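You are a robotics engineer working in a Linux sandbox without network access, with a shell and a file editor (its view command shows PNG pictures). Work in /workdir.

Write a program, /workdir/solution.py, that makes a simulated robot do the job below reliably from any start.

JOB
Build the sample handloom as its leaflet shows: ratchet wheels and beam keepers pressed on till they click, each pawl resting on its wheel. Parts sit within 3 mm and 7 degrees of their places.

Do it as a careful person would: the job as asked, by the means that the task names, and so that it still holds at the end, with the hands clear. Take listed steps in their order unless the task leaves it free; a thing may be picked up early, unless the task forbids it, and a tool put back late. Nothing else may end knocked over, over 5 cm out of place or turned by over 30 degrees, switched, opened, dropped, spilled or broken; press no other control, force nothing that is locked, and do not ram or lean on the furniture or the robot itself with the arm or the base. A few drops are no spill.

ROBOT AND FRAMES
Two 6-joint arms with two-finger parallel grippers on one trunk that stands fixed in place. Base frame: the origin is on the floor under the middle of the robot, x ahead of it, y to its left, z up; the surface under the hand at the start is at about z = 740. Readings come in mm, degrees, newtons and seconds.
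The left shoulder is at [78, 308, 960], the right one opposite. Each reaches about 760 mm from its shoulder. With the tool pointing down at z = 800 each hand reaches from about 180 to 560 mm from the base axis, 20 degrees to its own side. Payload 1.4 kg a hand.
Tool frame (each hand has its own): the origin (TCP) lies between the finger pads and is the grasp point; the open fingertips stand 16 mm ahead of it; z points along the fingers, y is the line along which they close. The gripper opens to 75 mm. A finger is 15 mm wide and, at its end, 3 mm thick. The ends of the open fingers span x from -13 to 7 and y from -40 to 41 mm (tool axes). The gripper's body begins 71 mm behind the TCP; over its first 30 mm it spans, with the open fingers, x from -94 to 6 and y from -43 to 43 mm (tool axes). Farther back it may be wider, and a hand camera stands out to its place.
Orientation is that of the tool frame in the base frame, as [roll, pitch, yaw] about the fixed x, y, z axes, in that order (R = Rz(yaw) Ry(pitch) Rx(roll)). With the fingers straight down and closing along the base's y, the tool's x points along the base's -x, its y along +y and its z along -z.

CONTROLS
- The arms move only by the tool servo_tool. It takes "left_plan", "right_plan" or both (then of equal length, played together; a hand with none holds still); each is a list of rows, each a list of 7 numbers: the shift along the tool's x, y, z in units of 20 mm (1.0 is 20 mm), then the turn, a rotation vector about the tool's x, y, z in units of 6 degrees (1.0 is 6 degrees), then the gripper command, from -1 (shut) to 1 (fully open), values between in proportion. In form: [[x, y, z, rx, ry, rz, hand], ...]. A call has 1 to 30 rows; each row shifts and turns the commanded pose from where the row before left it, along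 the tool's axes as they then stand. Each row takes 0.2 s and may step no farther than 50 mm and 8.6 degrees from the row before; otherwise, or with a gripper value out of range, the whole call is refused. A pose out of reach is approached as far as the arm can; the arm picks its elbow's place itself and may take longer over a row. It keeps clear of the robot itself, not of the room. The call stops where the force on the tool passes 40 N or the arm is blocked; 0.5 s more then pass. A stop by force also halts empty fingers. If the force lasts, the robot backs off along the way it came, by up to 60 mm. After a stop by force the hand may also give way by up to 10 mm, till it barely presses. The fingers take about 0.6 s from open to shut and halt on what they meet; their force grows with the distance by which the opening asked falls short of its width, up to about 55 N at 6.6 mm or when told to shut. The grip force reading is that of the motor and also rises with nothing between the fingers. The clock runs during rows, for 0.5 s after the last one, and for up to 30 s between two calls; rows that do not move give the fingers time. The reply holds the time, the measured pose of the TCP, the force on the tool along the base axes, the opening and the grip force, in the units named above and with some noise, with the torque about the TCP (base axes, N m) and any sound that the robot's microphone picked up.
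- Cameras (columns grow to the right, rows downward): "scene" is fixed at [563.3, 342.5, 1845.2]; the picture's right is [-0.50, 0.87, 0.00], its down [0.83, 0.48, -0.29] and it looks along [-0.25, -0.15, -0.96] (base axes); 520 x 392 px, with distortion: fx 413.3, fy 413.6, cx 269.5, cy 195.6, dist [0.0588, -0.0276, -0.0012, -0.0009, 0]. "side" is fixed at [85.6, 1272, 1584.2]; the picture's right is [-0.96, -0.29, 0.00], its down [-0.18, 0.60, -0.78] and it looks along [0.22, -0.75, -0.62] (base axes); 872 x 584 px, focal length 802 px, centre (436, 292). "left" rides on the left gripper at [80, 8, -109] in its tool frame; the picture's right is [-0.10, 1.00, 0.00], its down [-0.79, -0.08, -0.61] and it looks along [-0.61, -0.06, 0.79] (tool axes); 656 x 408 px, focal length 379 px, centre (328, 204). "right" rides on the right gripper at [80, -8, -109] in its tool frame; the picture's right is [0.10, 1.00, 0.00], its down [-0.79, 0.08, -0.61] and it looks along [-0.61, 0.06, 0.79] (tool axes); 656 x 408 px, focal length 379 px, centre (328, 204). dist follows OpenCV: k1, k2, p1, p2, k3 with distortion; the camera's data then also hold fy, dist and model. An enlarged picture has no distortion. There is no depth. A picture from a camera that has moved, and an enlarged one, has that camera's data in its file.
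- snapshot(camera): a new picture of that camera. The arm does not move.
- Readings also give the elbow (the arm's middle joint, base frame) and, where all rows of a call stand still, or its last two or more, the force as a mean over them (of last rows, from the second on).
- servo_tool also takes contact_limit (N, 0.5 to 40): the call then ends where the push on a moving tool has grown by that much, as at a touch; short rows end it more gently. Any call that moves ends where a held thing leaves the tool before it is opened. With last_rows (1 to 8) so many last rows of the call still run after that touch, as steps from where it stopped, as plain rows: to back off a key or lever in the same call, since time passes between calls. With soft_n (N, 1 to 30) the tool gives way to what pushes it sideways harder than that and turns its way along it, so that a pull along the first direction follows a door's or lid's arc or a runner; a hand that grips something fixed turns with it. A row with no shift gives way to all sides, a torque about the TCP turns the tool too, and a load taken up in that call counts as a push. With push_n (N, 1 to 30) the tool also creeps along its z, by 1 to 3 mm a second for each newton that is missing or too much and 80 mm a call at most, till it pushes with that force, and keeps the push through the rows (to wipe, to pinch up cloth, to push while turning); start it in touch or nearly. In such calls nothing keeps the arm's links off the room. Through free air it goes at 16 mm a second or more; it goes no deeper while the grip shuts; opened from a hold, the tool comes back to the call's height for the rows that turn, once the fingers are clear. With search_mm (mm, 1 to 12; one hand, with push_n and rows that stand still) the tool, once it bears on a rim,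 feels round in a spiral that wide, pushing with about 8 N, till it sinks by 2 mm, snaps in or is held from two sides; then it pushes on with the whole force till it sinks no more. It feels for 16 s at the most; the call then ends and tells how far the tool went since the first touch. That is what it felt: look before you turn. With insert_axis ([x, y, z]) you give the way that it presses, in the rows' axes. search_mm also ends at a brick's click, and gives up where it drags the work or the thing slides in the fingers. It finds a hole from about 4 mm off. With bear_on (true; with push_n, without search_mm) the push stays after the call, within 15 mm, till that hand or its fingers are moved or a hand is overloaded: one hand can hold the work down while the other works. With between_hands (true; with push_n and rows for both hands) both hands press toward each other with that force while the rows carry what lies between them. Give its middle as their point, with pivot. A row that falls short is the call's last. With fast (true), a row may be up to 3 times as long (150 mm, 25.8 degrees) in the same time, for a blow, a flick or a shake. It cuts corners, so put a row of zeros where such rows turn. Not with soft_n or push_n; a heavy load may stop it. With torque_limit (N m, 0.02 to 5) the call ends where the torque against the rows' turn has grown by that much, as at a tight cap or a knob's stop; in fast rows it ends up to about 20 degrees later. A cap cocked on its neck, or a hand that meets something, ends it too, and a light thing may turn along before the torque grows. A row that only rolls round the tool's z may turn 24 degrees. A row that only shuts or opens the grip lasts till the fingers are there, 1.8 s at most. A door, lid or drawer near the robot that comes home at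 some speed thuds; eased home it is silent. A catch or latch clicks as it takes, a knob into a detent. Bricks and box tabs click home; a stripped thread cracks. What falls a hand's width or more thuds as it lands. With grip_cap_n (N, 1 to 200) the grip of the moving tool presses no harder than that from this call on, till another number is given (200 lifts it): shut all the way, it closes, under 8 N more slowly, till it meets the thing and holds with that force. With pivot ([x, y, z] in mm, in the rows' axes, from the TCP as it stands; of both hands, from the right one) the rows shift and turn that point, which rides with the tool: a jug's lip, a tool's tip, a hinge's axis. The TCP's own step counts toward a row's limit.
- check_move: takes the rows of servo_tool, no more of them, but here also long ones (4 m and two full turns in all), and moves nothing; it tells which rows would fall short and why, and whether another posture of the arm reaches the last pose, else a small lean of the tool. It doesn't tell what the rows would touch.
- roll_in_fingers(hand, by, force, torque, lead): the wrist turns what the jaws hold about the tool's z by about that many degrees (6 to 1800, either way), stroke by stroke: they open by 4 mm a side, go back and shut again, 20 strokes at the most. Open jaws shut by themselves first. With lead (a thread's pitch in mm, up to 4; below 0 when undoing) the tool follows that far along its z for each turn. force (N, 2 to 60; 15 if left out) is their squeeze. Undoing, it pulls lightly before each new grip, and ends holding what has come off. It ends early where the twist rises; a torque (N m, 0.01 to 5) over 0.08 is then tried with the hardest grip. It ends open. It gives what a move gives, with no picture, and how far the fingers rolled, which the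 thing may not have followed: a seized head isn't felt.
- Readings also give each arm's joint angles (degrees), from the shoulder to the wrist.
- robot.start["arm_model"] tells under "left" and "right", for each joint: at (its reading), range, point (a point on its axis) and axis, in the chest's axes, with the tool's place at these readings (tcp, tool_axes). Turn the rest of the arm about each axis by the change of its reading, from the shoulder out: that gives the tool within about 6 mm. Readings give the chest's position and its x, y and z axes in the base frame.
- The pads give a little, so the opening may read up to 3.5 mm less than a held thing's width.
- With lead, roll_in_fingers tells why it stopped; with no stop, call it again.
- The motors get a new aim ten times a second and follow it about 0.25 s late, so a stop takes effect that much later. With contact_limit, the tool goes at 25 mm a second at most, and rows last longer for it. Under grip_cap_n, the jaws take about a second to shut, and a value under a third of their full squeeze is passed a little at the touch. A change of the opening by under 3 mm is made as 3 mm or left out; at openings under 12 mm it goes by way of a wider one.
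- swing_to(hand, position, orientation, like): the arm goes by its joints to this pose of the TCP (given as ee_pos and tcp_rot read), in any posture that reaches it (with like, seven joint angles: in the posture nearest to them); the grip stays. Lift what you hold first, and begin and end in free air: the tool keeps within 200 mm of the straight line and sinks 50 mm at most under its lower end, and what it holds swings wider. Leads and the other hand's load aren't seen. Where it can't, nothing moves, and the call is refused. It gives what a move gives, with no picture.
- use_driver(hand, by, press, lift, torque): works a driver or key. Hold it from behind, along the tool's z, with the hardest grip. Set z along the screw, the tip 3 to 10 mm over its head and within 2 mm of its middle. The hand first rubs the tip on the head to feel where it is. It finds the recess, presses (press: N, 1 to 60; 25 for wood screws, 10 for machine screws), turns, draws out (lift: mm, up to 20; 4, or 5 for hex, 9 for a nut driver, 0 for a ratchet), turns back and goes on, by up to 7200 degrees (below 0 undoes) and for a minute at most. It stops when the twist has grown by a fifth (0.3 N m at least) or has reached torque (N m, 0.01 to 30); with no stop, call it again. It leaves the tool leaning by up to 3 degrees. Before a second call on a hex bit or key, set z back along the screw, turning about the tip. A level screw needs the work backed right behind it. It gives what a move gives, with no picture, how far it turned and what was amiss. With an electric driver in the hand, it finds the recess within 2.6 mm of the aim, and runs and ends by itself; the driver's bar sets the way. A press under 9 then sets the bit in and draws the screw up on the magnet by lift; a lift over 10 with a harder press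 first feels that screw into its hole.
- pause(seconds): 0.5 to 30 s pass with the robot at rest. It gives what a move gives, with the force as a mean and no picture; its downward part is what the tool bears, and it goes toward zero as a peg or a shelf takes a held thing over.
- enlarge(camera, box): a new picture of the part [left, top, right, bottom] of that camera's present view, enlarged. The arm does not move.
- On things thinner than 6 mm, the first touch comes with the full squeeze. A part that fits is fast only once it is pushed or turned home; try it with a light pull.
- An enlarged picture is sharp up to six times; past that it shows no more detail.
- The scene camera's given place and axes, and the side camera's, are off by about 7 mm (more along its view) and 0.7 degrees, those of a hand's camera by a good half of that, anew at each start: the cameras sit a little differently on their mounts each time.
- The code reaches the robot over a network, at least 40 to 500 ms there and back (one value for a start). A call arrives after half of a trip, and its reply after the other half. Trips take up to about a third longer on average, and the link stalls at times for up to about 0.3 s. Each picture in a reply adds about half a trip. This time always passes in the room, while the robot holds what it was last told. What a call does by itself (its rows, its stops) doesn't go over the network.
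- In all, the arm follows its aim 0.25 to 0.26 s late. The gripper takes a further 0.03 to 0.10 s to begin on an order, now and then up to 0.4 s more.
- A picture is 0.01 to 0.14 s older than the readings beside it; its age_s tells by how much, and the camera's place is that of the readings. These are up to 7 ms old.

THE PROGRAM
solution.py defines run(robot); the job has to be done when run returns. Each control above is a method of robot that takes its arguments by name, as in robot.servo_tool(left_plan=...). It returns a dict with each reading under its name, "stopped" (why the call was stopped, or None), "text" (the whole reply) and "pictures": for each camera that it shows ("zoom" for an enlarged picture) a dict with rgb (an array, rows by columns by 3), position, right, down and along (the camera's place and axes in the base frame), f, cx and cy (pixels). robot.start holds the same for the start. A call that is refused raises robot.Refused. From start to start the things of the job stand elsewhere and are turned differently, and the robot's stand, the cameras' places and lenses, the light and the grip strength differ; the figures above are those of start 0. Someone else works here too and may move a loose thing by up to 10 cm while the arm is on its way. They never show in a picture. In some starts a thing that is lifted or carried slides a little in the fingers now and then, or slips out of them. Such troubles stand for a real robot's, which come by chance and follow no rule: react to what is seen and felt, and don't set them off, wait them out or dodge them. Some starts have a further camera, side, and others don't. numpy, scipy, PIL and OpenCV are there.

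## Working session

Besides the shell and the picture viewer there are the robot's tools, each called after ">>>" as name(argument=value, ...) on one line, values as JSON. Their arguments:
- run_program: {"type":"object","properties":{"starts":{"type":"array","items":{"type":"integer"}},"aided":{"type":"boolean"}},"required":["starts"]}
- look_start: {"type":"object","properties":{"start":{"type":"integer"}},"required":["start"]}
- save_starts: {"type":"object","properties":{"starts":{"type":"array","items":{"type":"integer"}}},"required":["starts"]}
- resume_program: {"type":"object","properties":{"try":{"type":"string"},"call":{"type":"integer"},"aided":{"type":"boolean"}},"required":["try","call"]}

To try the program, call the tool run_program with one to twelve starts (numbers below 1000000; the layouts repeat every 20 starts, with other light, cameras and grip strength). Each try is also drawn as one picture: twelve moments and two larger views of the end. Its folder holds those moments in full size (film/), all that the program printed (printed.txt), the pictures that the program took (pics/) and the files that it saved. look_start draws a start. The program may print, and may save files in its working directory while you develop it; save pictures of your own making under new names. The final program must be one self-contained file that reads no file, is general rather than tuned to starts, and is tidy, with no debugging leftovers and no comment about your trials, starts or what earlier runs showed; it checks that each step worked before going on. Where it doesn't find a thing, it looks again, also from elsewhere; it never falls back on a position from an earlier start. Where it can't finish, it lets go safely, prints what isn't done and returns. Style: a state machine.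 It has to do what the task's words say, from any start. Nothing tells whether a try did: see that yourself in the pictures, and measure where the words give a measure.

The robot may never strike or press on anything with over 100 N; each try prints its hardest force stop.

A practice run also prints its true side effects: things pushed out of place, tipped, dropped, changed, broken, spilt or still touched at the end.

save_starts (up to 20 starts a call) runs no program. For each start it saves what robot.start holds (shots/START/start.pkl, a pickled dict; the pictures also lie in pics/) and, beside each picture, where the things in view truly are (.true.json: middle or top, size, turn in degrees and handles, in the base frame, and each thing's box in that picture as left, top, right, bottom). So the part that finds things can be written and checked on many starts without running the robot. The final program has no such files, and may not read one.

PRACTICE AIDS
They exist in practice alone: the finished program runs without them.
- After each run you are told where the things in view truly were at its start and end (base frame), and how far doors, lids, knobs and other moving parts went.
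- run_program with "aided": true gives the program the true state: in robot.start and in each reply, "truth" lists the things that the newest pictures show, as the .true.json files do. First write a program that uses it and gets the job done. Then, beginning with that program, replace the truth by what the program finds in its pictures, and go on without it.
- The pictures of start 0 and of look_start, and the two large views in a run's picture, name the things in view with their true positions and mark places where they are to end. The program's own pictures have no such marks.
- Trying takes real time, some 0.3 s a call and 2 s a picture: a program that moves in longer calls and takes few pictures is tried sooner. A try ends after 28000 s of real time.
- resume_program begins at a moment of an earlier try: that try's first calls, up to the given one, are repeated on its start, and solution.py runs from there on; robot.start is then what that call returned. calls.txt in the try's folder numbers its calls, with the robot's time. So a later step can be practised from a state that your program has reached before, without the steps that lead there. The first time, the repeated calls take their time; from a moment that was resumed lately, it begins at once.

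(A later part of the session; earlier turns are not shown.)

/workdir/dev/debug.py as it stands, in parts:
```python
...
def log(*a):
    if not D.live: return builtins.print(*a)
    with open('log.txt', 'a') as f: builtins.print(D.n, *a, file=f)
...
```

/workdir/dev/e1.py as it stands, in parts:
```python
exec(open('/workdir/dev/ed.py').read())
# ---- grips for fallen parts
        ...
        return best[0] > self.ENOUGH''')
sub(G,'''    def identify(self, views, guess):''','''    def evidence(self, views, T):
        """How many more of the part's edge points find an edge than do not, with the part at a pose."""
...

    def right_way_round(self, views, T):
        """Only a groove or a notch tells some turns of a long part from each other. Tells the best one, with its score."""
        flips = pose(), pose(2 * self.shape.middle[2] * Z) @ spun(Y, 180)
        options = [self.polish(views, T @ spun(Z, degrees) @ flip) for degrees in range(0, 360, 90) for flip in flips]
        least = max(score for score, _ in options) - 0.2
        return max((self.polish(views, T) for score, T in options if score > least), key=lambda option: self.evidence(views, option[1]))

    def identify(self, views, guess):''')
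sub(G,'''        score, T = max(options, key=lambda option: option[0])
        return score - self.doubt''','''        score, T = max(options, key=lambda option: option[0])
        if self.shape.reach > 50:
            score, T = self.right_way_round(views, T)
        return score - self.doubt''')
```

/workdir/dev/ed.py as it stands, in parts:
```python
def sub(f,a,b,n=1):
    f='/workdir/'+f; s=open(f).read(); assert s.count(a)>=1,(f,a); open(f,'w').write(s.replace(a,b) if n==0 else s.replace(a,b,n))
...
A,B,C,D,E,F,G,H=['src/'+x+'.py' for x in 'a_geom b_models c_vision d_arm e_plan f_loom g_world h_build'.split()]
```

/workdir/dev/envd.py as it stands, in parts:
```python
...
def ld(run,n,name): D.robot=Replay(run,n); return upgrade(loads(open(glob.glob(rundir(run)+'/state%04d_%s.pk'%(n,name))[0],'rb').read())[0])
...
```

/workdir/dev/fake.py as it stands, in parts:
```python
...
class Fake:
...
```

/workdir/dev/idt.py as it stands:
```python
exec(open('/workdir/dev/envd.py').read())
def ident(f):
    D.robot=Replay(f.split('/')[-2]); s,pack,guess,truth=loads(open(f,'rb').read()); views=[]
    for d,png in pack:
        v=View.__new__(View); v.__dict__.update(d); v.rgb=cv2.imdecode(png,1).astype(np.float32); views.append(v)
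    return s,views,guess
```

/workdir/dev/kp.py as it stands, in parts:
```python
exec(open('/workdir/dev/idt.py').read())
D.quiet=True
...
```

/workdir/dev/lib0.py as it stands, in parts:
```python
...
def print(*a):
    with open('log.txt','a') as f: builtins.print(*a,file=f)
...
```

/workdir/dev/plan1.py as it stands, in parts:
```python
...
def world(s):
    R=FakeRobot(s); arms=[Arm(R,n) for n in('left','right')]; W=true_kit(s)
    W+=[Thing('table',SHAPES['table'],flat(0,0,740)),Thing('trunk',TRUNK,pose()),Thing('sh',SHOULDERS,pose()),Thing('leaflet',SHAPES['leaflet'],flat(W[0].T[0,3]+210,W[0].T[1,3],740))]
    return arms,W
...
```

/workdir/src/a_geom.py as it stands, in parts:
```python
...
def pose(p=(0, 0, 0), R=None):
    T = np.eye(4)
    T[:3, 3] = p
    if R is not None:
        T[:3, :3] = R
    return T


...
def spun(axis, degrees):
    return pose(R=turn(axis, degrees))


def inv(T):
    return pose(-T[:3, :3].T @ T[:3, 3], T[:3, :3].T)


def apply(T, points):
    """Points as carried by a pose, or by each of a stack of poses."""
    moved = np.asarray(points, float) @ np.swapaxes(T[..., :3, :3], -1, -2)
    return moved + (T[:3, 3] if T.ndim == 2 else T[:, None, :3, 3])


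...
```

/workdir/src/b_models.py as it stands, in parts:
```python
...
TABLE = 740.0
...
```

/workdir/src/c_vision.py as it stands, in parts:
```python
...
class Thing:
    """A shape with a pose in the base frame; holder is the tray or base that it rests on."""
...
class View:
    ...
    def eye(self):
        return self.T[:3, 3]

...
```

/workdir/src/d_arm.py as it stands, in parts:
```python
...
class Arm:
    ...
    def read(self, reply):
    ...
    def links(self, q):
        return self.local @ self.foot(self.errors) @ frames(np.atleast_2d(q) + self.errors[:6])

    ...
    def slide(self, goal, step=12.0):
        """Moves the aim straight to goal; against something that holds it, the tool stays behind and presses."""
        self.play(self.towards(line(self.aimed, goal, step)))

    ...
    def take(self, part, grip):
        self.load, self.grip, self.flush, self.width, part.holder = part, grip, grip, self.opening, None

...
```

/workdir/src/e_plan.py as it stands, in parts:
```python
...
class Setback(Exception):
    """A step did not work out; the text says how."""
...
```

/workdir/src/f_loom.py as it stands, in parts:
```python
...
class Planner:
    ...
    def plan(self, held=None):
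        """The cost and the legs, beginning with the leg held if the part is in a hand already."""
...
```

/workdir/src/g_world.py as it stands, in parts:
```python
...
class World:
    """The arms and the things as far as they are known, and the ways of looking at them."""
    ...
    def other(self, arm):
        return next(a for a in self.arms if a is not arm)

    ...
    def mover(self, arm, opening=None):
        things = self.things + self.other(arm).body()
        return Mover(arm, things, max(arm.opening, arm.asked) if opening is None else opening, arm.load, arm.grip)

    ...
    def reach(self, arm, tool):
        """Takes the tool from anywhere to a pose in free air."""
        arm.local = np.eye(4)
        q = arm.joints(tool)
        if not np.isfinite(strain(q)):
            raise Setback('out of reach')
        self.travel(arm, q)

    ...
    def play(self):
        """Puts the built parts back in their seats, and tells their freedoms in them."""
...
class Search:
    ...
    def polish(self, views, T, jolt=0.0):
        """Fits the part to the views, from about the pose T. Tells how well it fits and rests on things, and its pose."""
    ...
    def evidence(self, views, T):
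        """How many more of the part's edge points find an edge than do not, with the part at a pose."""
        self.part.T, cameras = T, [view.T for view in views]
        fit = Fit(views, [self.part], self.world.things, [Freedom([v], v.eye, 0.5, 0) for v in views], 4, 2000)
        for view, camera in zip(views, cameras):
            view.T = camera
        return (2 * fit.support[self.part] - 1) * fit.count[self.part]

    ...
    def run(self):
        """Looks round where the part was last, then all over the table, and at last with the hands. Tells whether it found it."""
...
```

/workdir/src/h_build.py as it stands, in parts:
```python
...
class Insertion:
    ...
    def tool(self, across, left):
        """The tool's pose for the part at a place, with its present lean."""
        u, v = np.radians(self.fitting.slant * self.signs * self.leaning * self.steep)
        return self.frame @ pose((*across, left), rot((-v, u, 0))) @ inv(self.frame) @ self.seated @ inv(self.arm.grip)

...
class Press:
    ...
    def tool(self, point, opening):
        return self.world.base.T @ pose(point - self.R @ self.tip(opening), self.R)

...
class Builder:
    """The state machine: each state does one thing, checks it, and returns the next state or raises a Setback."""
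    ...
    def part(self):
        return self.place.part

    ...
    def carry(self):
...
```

View /workdir/v/a.png

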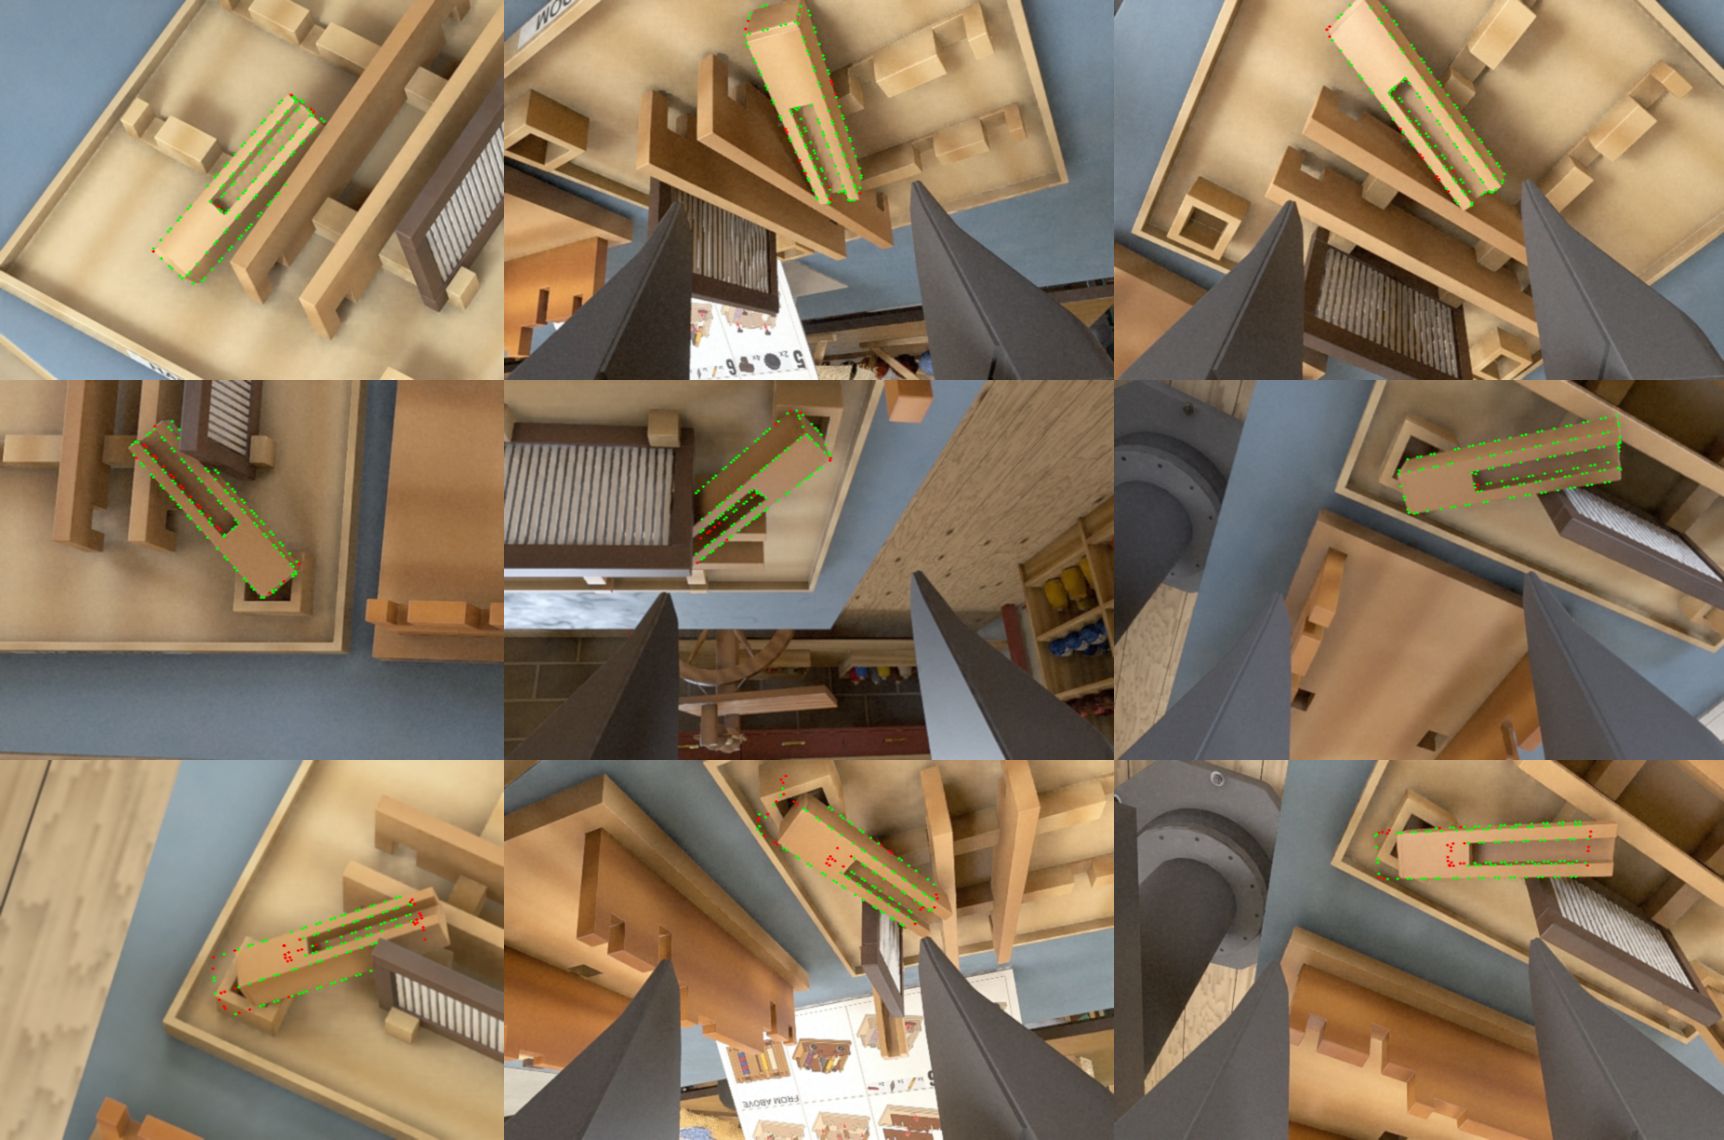

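```bash
cd /workdir; cat src/c_vision.py | sed -n 60,230p
```

```text
def chroma(rgb):
    """Hue and saturation as two numbers that shadows hardly change."""
    logs = np.log(rgb + 6.0)
    return logs[..., 1:] - logs[..., :1]


def likeness(rgb, colour):
    """From 0 to 1: how well rgb fits a colour of the palette."""
    model = PALETTE[colour]
    off = chroma(rgb) - model[..., :2]
    first = (off * model[..., 2:4]).sum(-1)
    second = (off * model[..., 4:6]).sum(-1)
    return np.exp(-0.5 * (first ** 2 + second ** 2))


def vote(rgb, colour):
    """The likeness of each pixel of a picture to a colour; a pale or a dark one must stand out as such, too."""
    light = np.log((rgb.mean(2) + 5) / (np.median(rgb.mean(2)) + 5))
    return likeness(rgb, colour) * (np.clip(4 * SHADES[colour] * light - 0.6, 0, 1) if colour in SHADES else 1)


class Freedom:
    """An uncertain motion of some things and views; each column of basis is one sigma of it."""

    def __init__(self, members, pivot, shift, tilt, axes=np.eye(3)):
        self.members, self.pivot = list(members), np.array(pivot, float)
        sigmas = np.r_[np.broadcast_to(shift, 3), np.radians(np.broadcast_to(tilt, 3))]
        self.basis, self.moved = (np.kron(np.eye(2), axes) * sigmas)[:, sigmas > 0], np.zeros(6)

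    def since(self, T):
        """Counts the motion from a pose of the first member."""
        self.moved = untwist(self.members[0].T @ inv(T), self.pivot)
        return self

    @property
    def amounts(self):
        return np.linalg.pinv(self.basis) @ self.moved

    def move(self, amounts):
        motion, self.moved = twist(self.basis @ amounts, self.pivot), self.moved + self.basis @ amounts
        for member in self.members:
            member.T = motion @ member.T

    def speeds(self, points):
        """How each point moves with each column: points by 3 by columns."""
        arms = (points - self.pivot)[:, None, :]
        return (self.basis[:3].T + np.cross(self.basis[3:].T, arms)).transpose(0, 2, 1)


class Marks:
    """Points on the edges of one thing that a view shows, and the edges found across them."""

    PEAKS = 6

    def __init__(self, view, thing, scene, most):
        self.view, self.thing, self.scene = view, thing, scene + view.screens
        points, tangents = thing.shape.outline(apply(inv(thing.T), view.eye))
        points, tangents = apply(thing.T, points), tangents @ thing.T[:3, :3].T
        pixels, depth = view.project(points)
        ahead = view.project(points + 0.1 * tangents)[0] - pixels
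        pace = np.linalg.norm(ahead, axis=1) * 10 * thing.shape.spacing
        keep = np.flatnonzero((depth > 40) & view.shows(pixels) & (pace > 0.25 * thing.shape.spacing * view.f / depth))
        keep = keep[(keep * 0.618034) % 1 < pace[keep] / 4]
        keep = keep[(keep * 0.414214) % 1 < 3 * most / max(len(keep), 1)]
        first = cast(view.eye, points[keep] - view.eye, self.scene, lambda t: -0.1 if t is thing else t.shape.fringe)[0]
        keep = keep[first > 1 - 1.0 / depth[keep]]
        keep = keep[(keep * 0.732051) % 1 < most / max(len(keep), 1)]
        self.points, self.pixels, self.depth = points[keep], pixels[keep], depth[keep]
        self.tangent = unit(ahead[keep]) if len(keep) else ahead[keep]
        self.normal = self.tangent[:, ::-1] * [-1, 1]
        self.noise = np.hypot(0.6, 0.2 * view.f / self.depth)

    def pull(self):
        """Pixels across the edge for each mm that a point moves."""
        back = -(self.normal * (self.pixels - self.view.centre)).sum(1, keepdims=True)
        return np.hstack([self.normal * self.view.f, back]) / self.depth[:, None] @ self.view.T[:3, :3].T

    def slopes(self, freedoms):
        pull, columns = self.pull(), []
        for freedom in freedoms:
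            sign = (self.thing in freedom.members) - (self.view in freedom.members)
            columns.append(sign * np.einsum('ni,nik->nk', pull, freedom.speeds(self.points)))
        return np.hstack(columns)

    def search(self, reach):
        """Finds the likeliest edges up to so many pixels to either side of each point."""
        view, reach = self.view, reach.astype(int)[:, None] + 4
        steps = np.arange(-reach.max(), reach.max() + 1)
        line = self.pixels[:, None] + steps[:, None] * self.normal[:, None]
        rgb = sum(view.sample(line + k * self.tangent[:, None]) for k in (-3, -1, 1, 3)) / 4
        change = np.linalg.norm(rgb[:, 2:] - rgb[:, :-2], axis=2)
        strength = (change / (rgb[:, 1:-1].mean(2) + 30))[:, 2:-2]
        left, middle, right = change[:, 1:-3], change[:, 2:-2], change[:, 3:-1]
        weight = strength ** 2 / (strength ** 2 + 0.07 ** 2) * (0.7 + 0.3 * np.minimum(strength / 0.4, 1))
        weight *= (middle > left) & (middle >= right) & view.shows(line[:, 3:-3]) & (np.abs(steps[3:-3]) < reach - 2)
        self.sides = [cast(view.eye, view.rays(self.pixels + k * self.normal), self.scene)[1] for k in (-2.5, 2.5)]
        for colours, beside in zip(self.sides, (rgb[:, :-6], rgb[:, 6:])):
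            weight *= 0.12 + 0.88 * likeness(beside, colours[:, None])
        offset = steps[3:-3] + 0.5 * (left - right) / np.minimum(left - 2 * middle + right, -1e-3)
        best = np.argsort(-weight * (1.3 - np.abs(steps[3:-3]) / reach), axis=1)[:, :self.PEAKS]
        self.offsets, self.weights = (np.take_along_axis(a, best, 1) for a in (offset, weight))


class Fit:
    """Moves the freedoms till the things' edges lie on the edges in the views.

    scene holds everything that may hide an edge; support tells afterwards, for each thing, the share
    of its edge points that found an edge, and count how many of them were in view."""

    ALIKE = 5.0

    def __init__(self, views, things, scene, freedoms, starts=48, most=260):
        self.freedoms = freedoms
        self.cuts = np.cumsum([0] + [f.basis.shape[1] for f in freedoms])
        self.amounts, self.spread = np.concatenate([f.amounts for f in freedoms]), np.eye(self.cuts[-1])
        self.support, self.count, self.score = dict.fromkeys(things, 0.0), dict.fromkeys(things, 0), 0.0
        for scale, tries in ((1.0, starts), (0.25, starts // 4), (0.0, 0)):
            self.marks = [m for m in (Marks(v, t, scene, most) for v in views for t in things) if len(m.points)]
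            if self.marks:
                self.settle(scale, tries + 1)

    def settle(self, scale, tries):
        slopes = [m.slopes(self.freedoms) for m in self.marks]
        for marks, J in zip(self.marks, slopes):
            doubt = np.linalg.norm(J, axis=1)
            marks.search(np.clip(3 * scale * np.maximum(doubt, np.percentile(doubt, 85)) + 4 * marks.noise.mean(), 5, 110))
        J = np.vstack(slopes)
        offsets, weights, noise = (np.concatenate([getattr(m, a) for m in self.marks]).astype(np.float32)
                                   for a in ('offsets', 'weights', 'noise'))
        doubt = scale * np.linalg.norm(J, axis=1)

        def match(steps, width):
            miss = offsets - (steps @ J.T).astype(np.float32)[:, :, None]
            near = weights * np.exp(-0.5 * np.minimum((miss / width[:, None].astype(np.float32)) ** 2, 50))
            total = near.sum(2)
            merit = np.log1p(near.max(2) / 0.15).sum(1) / self.ALIKE - 0.5 * ((self.amounts + steps) ** 2).sum(1)
            return (near * miss).sum(2) / (total + 1e-9), total / (total + 0.15), merit

        steps = np.random.default_rng(0).normal(size=(8 * tries, J.shape[1])) * scale
        steps = steps[np.argsort(-match(steps, noise + 0.3 * doubt)[2])[:tries]]
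        steps[0] = 0
        for stage, share in enumerate((0.35, 0.25, 0.18, 0.12, 0.08, 0.05, 0.03, 0.015, 0, 0, 0)):
            width = 1.3 * noise + share * doubt
            miss, trust, merit = match(steps, width)
            if stage in (4, 7):
                best = np.argsort(-merit)[:max(1, len(steps) // 2)]
                steps, miss, trust = steps[best], miss[best], trust[best]
            weighted = (trust / (self.ALIKE * (0.7 * width) ** 2))[:, None, :] * J.T
            firm = weighted @ J + np.eye(J.shape[1])
            steps = steps + np.linalg.solve(firm, weighted @ miss[:, :, None] - (self.amounts + steps)[:, :, None])[..., 0]
        miss, trust, merit = match(steps, 1.3 * noise)
        best = merit.argmax()
        self.amounts, self.spread, self.score = self.amounts + steps[best], np.linalg.inv(firm[best]), merit[best]
        for freedom, amounts in zip(self.freedoms, np.split(steps[best], self.cuts[1:-1])):
            freedom.move(amounts)
        cuts = np.cumsum([len(m.points) for m in self.marks])[:-1]
        for marks, misses, trusts in zip(self.marks, np.split(miss[best], cuts), np.split(trust[best], cuts)):
            marks.miss, marks.trust = misses, trusts
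        for thing in self.support:
            found = np.concatenate([m.trust > 0.55 for m in self.marks if m.thing is thing] + [[]])
            self.support[thing], self.count[thing] = found.sum() / max(len(found), 1), len(found)

    def hides(self, thing):
        """Whether too little of a thing is in view to tell anything by."""
        return self.count[thing] < 25

    def share(self, things):
        """The support of some things together."""
        return sum(self.support[t] * self.count[t] for t in things) / max(sum(self.count[t] for t in things), 1)

    def shares(self, thing, least):
```

```bash
cd /workdir; cat dev/ed.py; python3 - <<'E'
exec(open('/workdir/dev/ed.py').read())
s=open(G).read()
a=s.index('    def right_way_round'); b=s.index('    def identify')
s=s[:a]+'''    def right_way_round(self, views, T):
        """Only its ends, a groove or a notch tell some poses of a long part from each other. Tells the best, with its score."""
        flips, length = (pose(), pose(2 * self.shape.middle[2] * Z) @ spun(Y, 180)), np.argmax(self.shape.high - self.shape.low)
        twins = [spun(Z, degrees) @ flip for degrees in range(0, 360, 90) for flip in flips]
        slides = [pose(mm * np.eye(3)[length]) for mm in range(-18, 19, 6)]
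        for changes in (slides, twins, slides):
            options = [self.polish(views, T @ change) for change in changes]
            least = max(score for score, _ in options) - 0.2
            options = [self.polish(views, T) for score, T in options if score > least]
            score, T = max(options, key=lambda option: self.evidence(views, option[1]))
        return score, T

'''+s[b:]
open(G,'w').write(s)
E
cat > dev/t.py <<'E'
exec(open('/workdir/dev/idt.py').read())
import sys
D.quiet=True
for r,n in [(111,517),(105,272),(114,419),(114,435),(114,869),(114,232),(111,275),(111,283),(100,93),(110,75),(116,234),(103,491),(101,531),(108,347),(108,355),(108,363)]:
    s,views,guess=ident('runs/052_start%d/ident%04d.pk'%(r,n)); t0=time.time()
    old=[l for l in open('runs/052_start%d/log.txt'%r) if l.startswith('%d '%n) and 'EXAMINE' in l]
    sc,T=s.identify(views,guess)
    print(r,n,s.part.name,'%.2f'%sc,T[:3,3],T[2,:3].round(2).tolist(),'%.0fs'%(time.time()-t0),'| old',re.sub(r"array|'|\s+",'',old[0].split('EXAMINE')[1]) if old else '',flush=True)
E
timeout 570 python3 dev/t.py
```

```text
def sub(f,a,b,n=1):
    f='/workdir/'+f; s=open(f).read(); assert s.count(a)>=1,(f,a); open(f,'w').write(s.replace(a,b) if n==0 else s.replace(a,b,n))
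def cut(f,a,b,new):
    f='/workdir/'+f; s=open(f).read(); i=s.index(a); j=s.index(b,i) if b else len(s); open(f,'w').write(s[:i]+new+s[j:])
A,B,C,D,E,F,G,H=['src/'+x+'.py' for x in 'a_geom b_models c_vision d_arm e_plan f_loom g_world h_build'.split()]
111 517 post 0.87 [352.8 598.6 755.3] [0.08, 0.95, 0.3] 10s | old (0.85,from,([351.9,590.2,769.8]),to,([353.,598.8,755.]),up,[-0.08,-0.95,0.3])
105 272 post 0.85 [316.8 523.5 776.4] [-0.0, 0.97, 0.26] 11s | old (0.89,from,([318.5,533.5,749.1]),to,([393.6,596.,804.3]),up,[-0.0,-0.96,-0.26])
114 419 post 0.62 [288.8 452.2 774.6] [-0.24, 0.92, 0.3] 12s | old (0.57,from,([295.2,457.1,748.3]),to,([383.2,499.,806.9]),up,[-0.24,-0.92,-0.3])
114 435 post 0.58 [288.8 452.3 774.1] [-0.24, 0.92, 0.3] 15s | old (0.58,from,([372.1,512.2,757.5]),to,([383.,499.1,806.8]),up,[-0.25,-0.92,-0.3])
114 869 post 0.20 [293.1 448.2 880.2] [-0.04, -0.06, -1.0] 12s | old (0.66,from,([285.6,457.1,757.5]),to,([381.3,502.9,812.4]),up,[-0.91,-0.3,-0.3])
114 232 pinned side 0.82 [412.2 672.6 749. ] [-0.0, 0.13, 0.99] 13s | old (0.83,from,([412.,670.,749.]),to,([412.2,672.7,749.]),up,[-0.0,0.13,0.99])
111 275 post 0.31 [448.  257.9 876.6] [0.0, -0.0, -1.0] 11s | old (0.45,from,([467.,265.9,788.7]),to,([447.3,257.7,762.8]),up,[-0.01,-0.01,1.0])
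111 283 post 0.92 [467.4 266.6 761.8] [0.01, -0.01, 1.0] 10s | old (0.92,from,([461.3,262.8,762.]),to,([467.4,266.6,761.9]),up,[0.01,-0.01,1.0])
100 93 plain side 0.89 [443.  182.2 772.7] [0.01, -0.97, -0.26] 11s | old (0.89,from,([462.1,204.7,756.4]),to,([443.1,182.1,772.4]),up,[0.01,-0.97,-0.26])
110 75 plain side 0.81 [398.1 691.  779.3] [-0.01, -0.95, -0.32] 11s | old (0.81,from,([400.1,693.2,746.]),to,([398.,690.9,779.5]),up,[-0.01,-0.95,-0.32])
116 234 pinned side 0.87 [480.  365.1 744.1] [0.0, 0.88, 0.47] 13s | old (0.87,from,([479.8,368.,746.4]),to,([480.2,365.1,743.9]),up,[0.0,0.88,0.47])
103 491 rail 0.95 [319.7 583.8 767.2] [0.0, 1.0, 0.1] 13s | old (0.95,from,([322.6,587.6,750.5]),to,([319.7,583.8,767.2]),up,[0.0,1.0,0.1])
101 531 cloth beam 0.83 [359.4 -69.  771.1] [-0.01, 0.07, 1.0] 18s | old (0.81,from,([361.5,-67.8,771.9]),to,([359.3,-68.9,771.2]),up,[-0.01,-0.48,0.88])
108 347 rail 0.48 [254.2 206.7 826. ] [-0.0, -0.37, 0.93] 13s | old (0.42,from,([250.7,184.,849.3]),to,([254.8,184.3,827.9]),up,[-0.0,-0.51,0.86])
108 355 rail 0.55 [262.4 180.  764.6] [0.05, 0.08, 1.0] 15s | old (0.51,from,([256.4,184.,762.]),to,([267.2,182.1,766.5]),up,[-0.0,0.19,0.98])
108 363 rail 0.96 [253.4 184.2 791.5] [-0.01, 0.0, 1.0] 20s | old (0.96,from,([264.1,209.8,762.]),to,([253.3,184.2,791.6]),up,[-0.01,0.0,1.0])
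```

```bash
cd /workdir; cat > dev/x13.py <<'E'
P_DROP = {'side': .4, 'post': .5, 'rail': .5}
def EXPERIMENT(b, name):
    rng = np.random.default_rng(int(D.robot.start['pictures']['scene']['rgb'].sum()) % 100000)
    due = {p: ('lift' if rng.random() < .4 else 'travel') for p in b.places if rng.random() < P_DROP.get(p.kind.split()[-1], 0)}
    log('INJECT', [(p.kind, v) for p, v in due.items()])
    def drop(arm):
        due.pop(b.place); asked, load = arm.asked, arm.load
        log('   SETBACK INJECTED', load.name, load.T[:3, 3], 'up', load.T[2, :3])
        arm.asked = min(arm.opening + 16, 75.); arm.play(np.tile(arm.aim, (4, 1)))
        try: arm.slide(arm.aimed @ pose(-25 * Z), step=13.)
        except Setback: pass
        arm.asked = asked; arm.play(np.tile(arm.aim, (3, 1))); arm.aim = arm.q
        raise Setback('injected')
    lift, travel = Builder.lift, World.travel
    def lift2(s, arm):
        lift(s, arm)
        if due.get(b.place) == 'lift': drop(arm)
    def travel2(s, arm, q):
        if arm.load and due.get(b.place) == 'travel':
            rows = s.mover(arm).rows(arm.aim, q)
            low = apply(arm.links(rows)[3] @ arm.grip, arm.load.shape.corners)[:, :, 2].min(1)
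            ok = np.flatnonzero(low < TABLE + 150)
            if len(ok):
                arm.watching = False; arm.play(rows[:rng.choice(ok) + 1]); drop(arm)
        travel(s, arm, q)
    Builder.lift, World.travel = lift2, travel2
    b.run(getattr(b, name))
E
cat dev/fake.py | head -40; python3 dev/mk.py exp=dev/x13.py "stop=s.setbacks>6 or (s.place and s.place.kind.endswith('beam')) or time.time()-D.t0>2400"; rm -rf src_old14; cp -r src src_old14
```

```text
exec(open('/workdir/dev/envd.py').read())
class Fake:
    "perfect kinematics, the same pictures again and again: only good for finding exceptions"
    class Refused(Exception): pass
    def __init__(s,world,run):
        s.w=world; s.start=Replay(run).start; s.truth=None
        s.T={a.name:a.nominal@frames(a.aim[None])[3,0] for a in world.arms}; s.o={a.name:a.opening for a in world.arms}
    def servo_tool(s,**k):
        for h in s.T:
            for r in k.get(h+'_plan',[]):
                s.T[h]=s.T[h]@pose(np.array(r[:3])*20,rot(np.radians(np.array(r[3:6])*6))); s.o[h]=max((r[6]+1)*37.5,13)
        out={'stopped':None}
        for h,T in s.T.items(): out.update({h+'_ee_pos':T[:3,3],h+'_tcp_rot':Rotation.from_matrix(T[:3,:3]).as_euler('xyz',degrees=True),h+'_opening':s.o[h],h+'_contact_force':[0,0,0]})
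        return out
    def snapshot(s,camera): return {'pictures':{camera:s.start['pictures'][camera]}}
    def enlarge(s,camera,box): return {'pictures':{'zoom':s.start['pictures'][camera]}}
def faked(run,n):
    b=state(run,n); f=Fake(b.world,run); b.world.robot=f; D.robot=f
    for a in b.world.arms: a.robot=f
    return b
2886 lines
```

```bash
cd /workdir; cat > dev/t.py <<'E'
exec(open('/workdir/dev/fake.py').read())
D.quiet=True
for run,n in (('052_start100',93),('052_start103',491)):
    b=ld(run,n,'plan'); f=Fake(b.world,run); b.world.robot=f; D.robot=f
    for a in b.world.arms: a.robot=f
    t0=time.time(); st=b.plan(); print(st.__name__,[(l.arm.name,l.ending,l.width,l.fits) for l in b.legs],time.time()-t0)
    leg=b.legs[0]; b.holding=leg; b.rested=Thing(b.part.name,b.part.shape,b.part.T,None)
    b.world.reach(leg.arm,b.part.T@leg.tool@pose(-45*Z)); leg.arm.slide(b.part.T@leg.tool); leg.arm.take(b.part,inv(leg.tool)); b.lift(leg.arm); leg.arm.carry()
    st=b.plan(); print(st.__name__,[(l.arm.name,l.ending,l.width,l.fits) for l in b.legs],time.time()-t0)
E
timeout 300 python3 dev/t.py 2>&1 | tail
```

```text
   PLAN plain side inf []
   PLAN plain side 11.1 [('left', 'pass'), ('right', 'place')]
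spot [('left', 'pass', np.float64(30.8), np.False_), ('right', 'place', np.float64(12.0), np.True_)] 2.7093377113342285
   PLAN plain side 6.9 [('left', 'pass'), ('right', 'place')]
offer [('left', 'pass', np.float64(30.8), np.False_), ('right', 'place', np.float64(12.0), np.True_)] 2.7679309844970703
   PLAN rail inf []
   PLAN rail 12.8 [('left', 'pass'), ('right', 'place')]
spot [('left', 'pass', np.int64(44), np.False_), ('right', 'place', np.int64(10), np.True_)] 1.9474389553070068
   PLAN rail 7.9 [('left', 'pass'), ('right', 'place')]
offer [('left', 'pass', np.int64(44), np.False_), ('right', 'place', np.int64(10), np.True_)] 2.0442054271698
```

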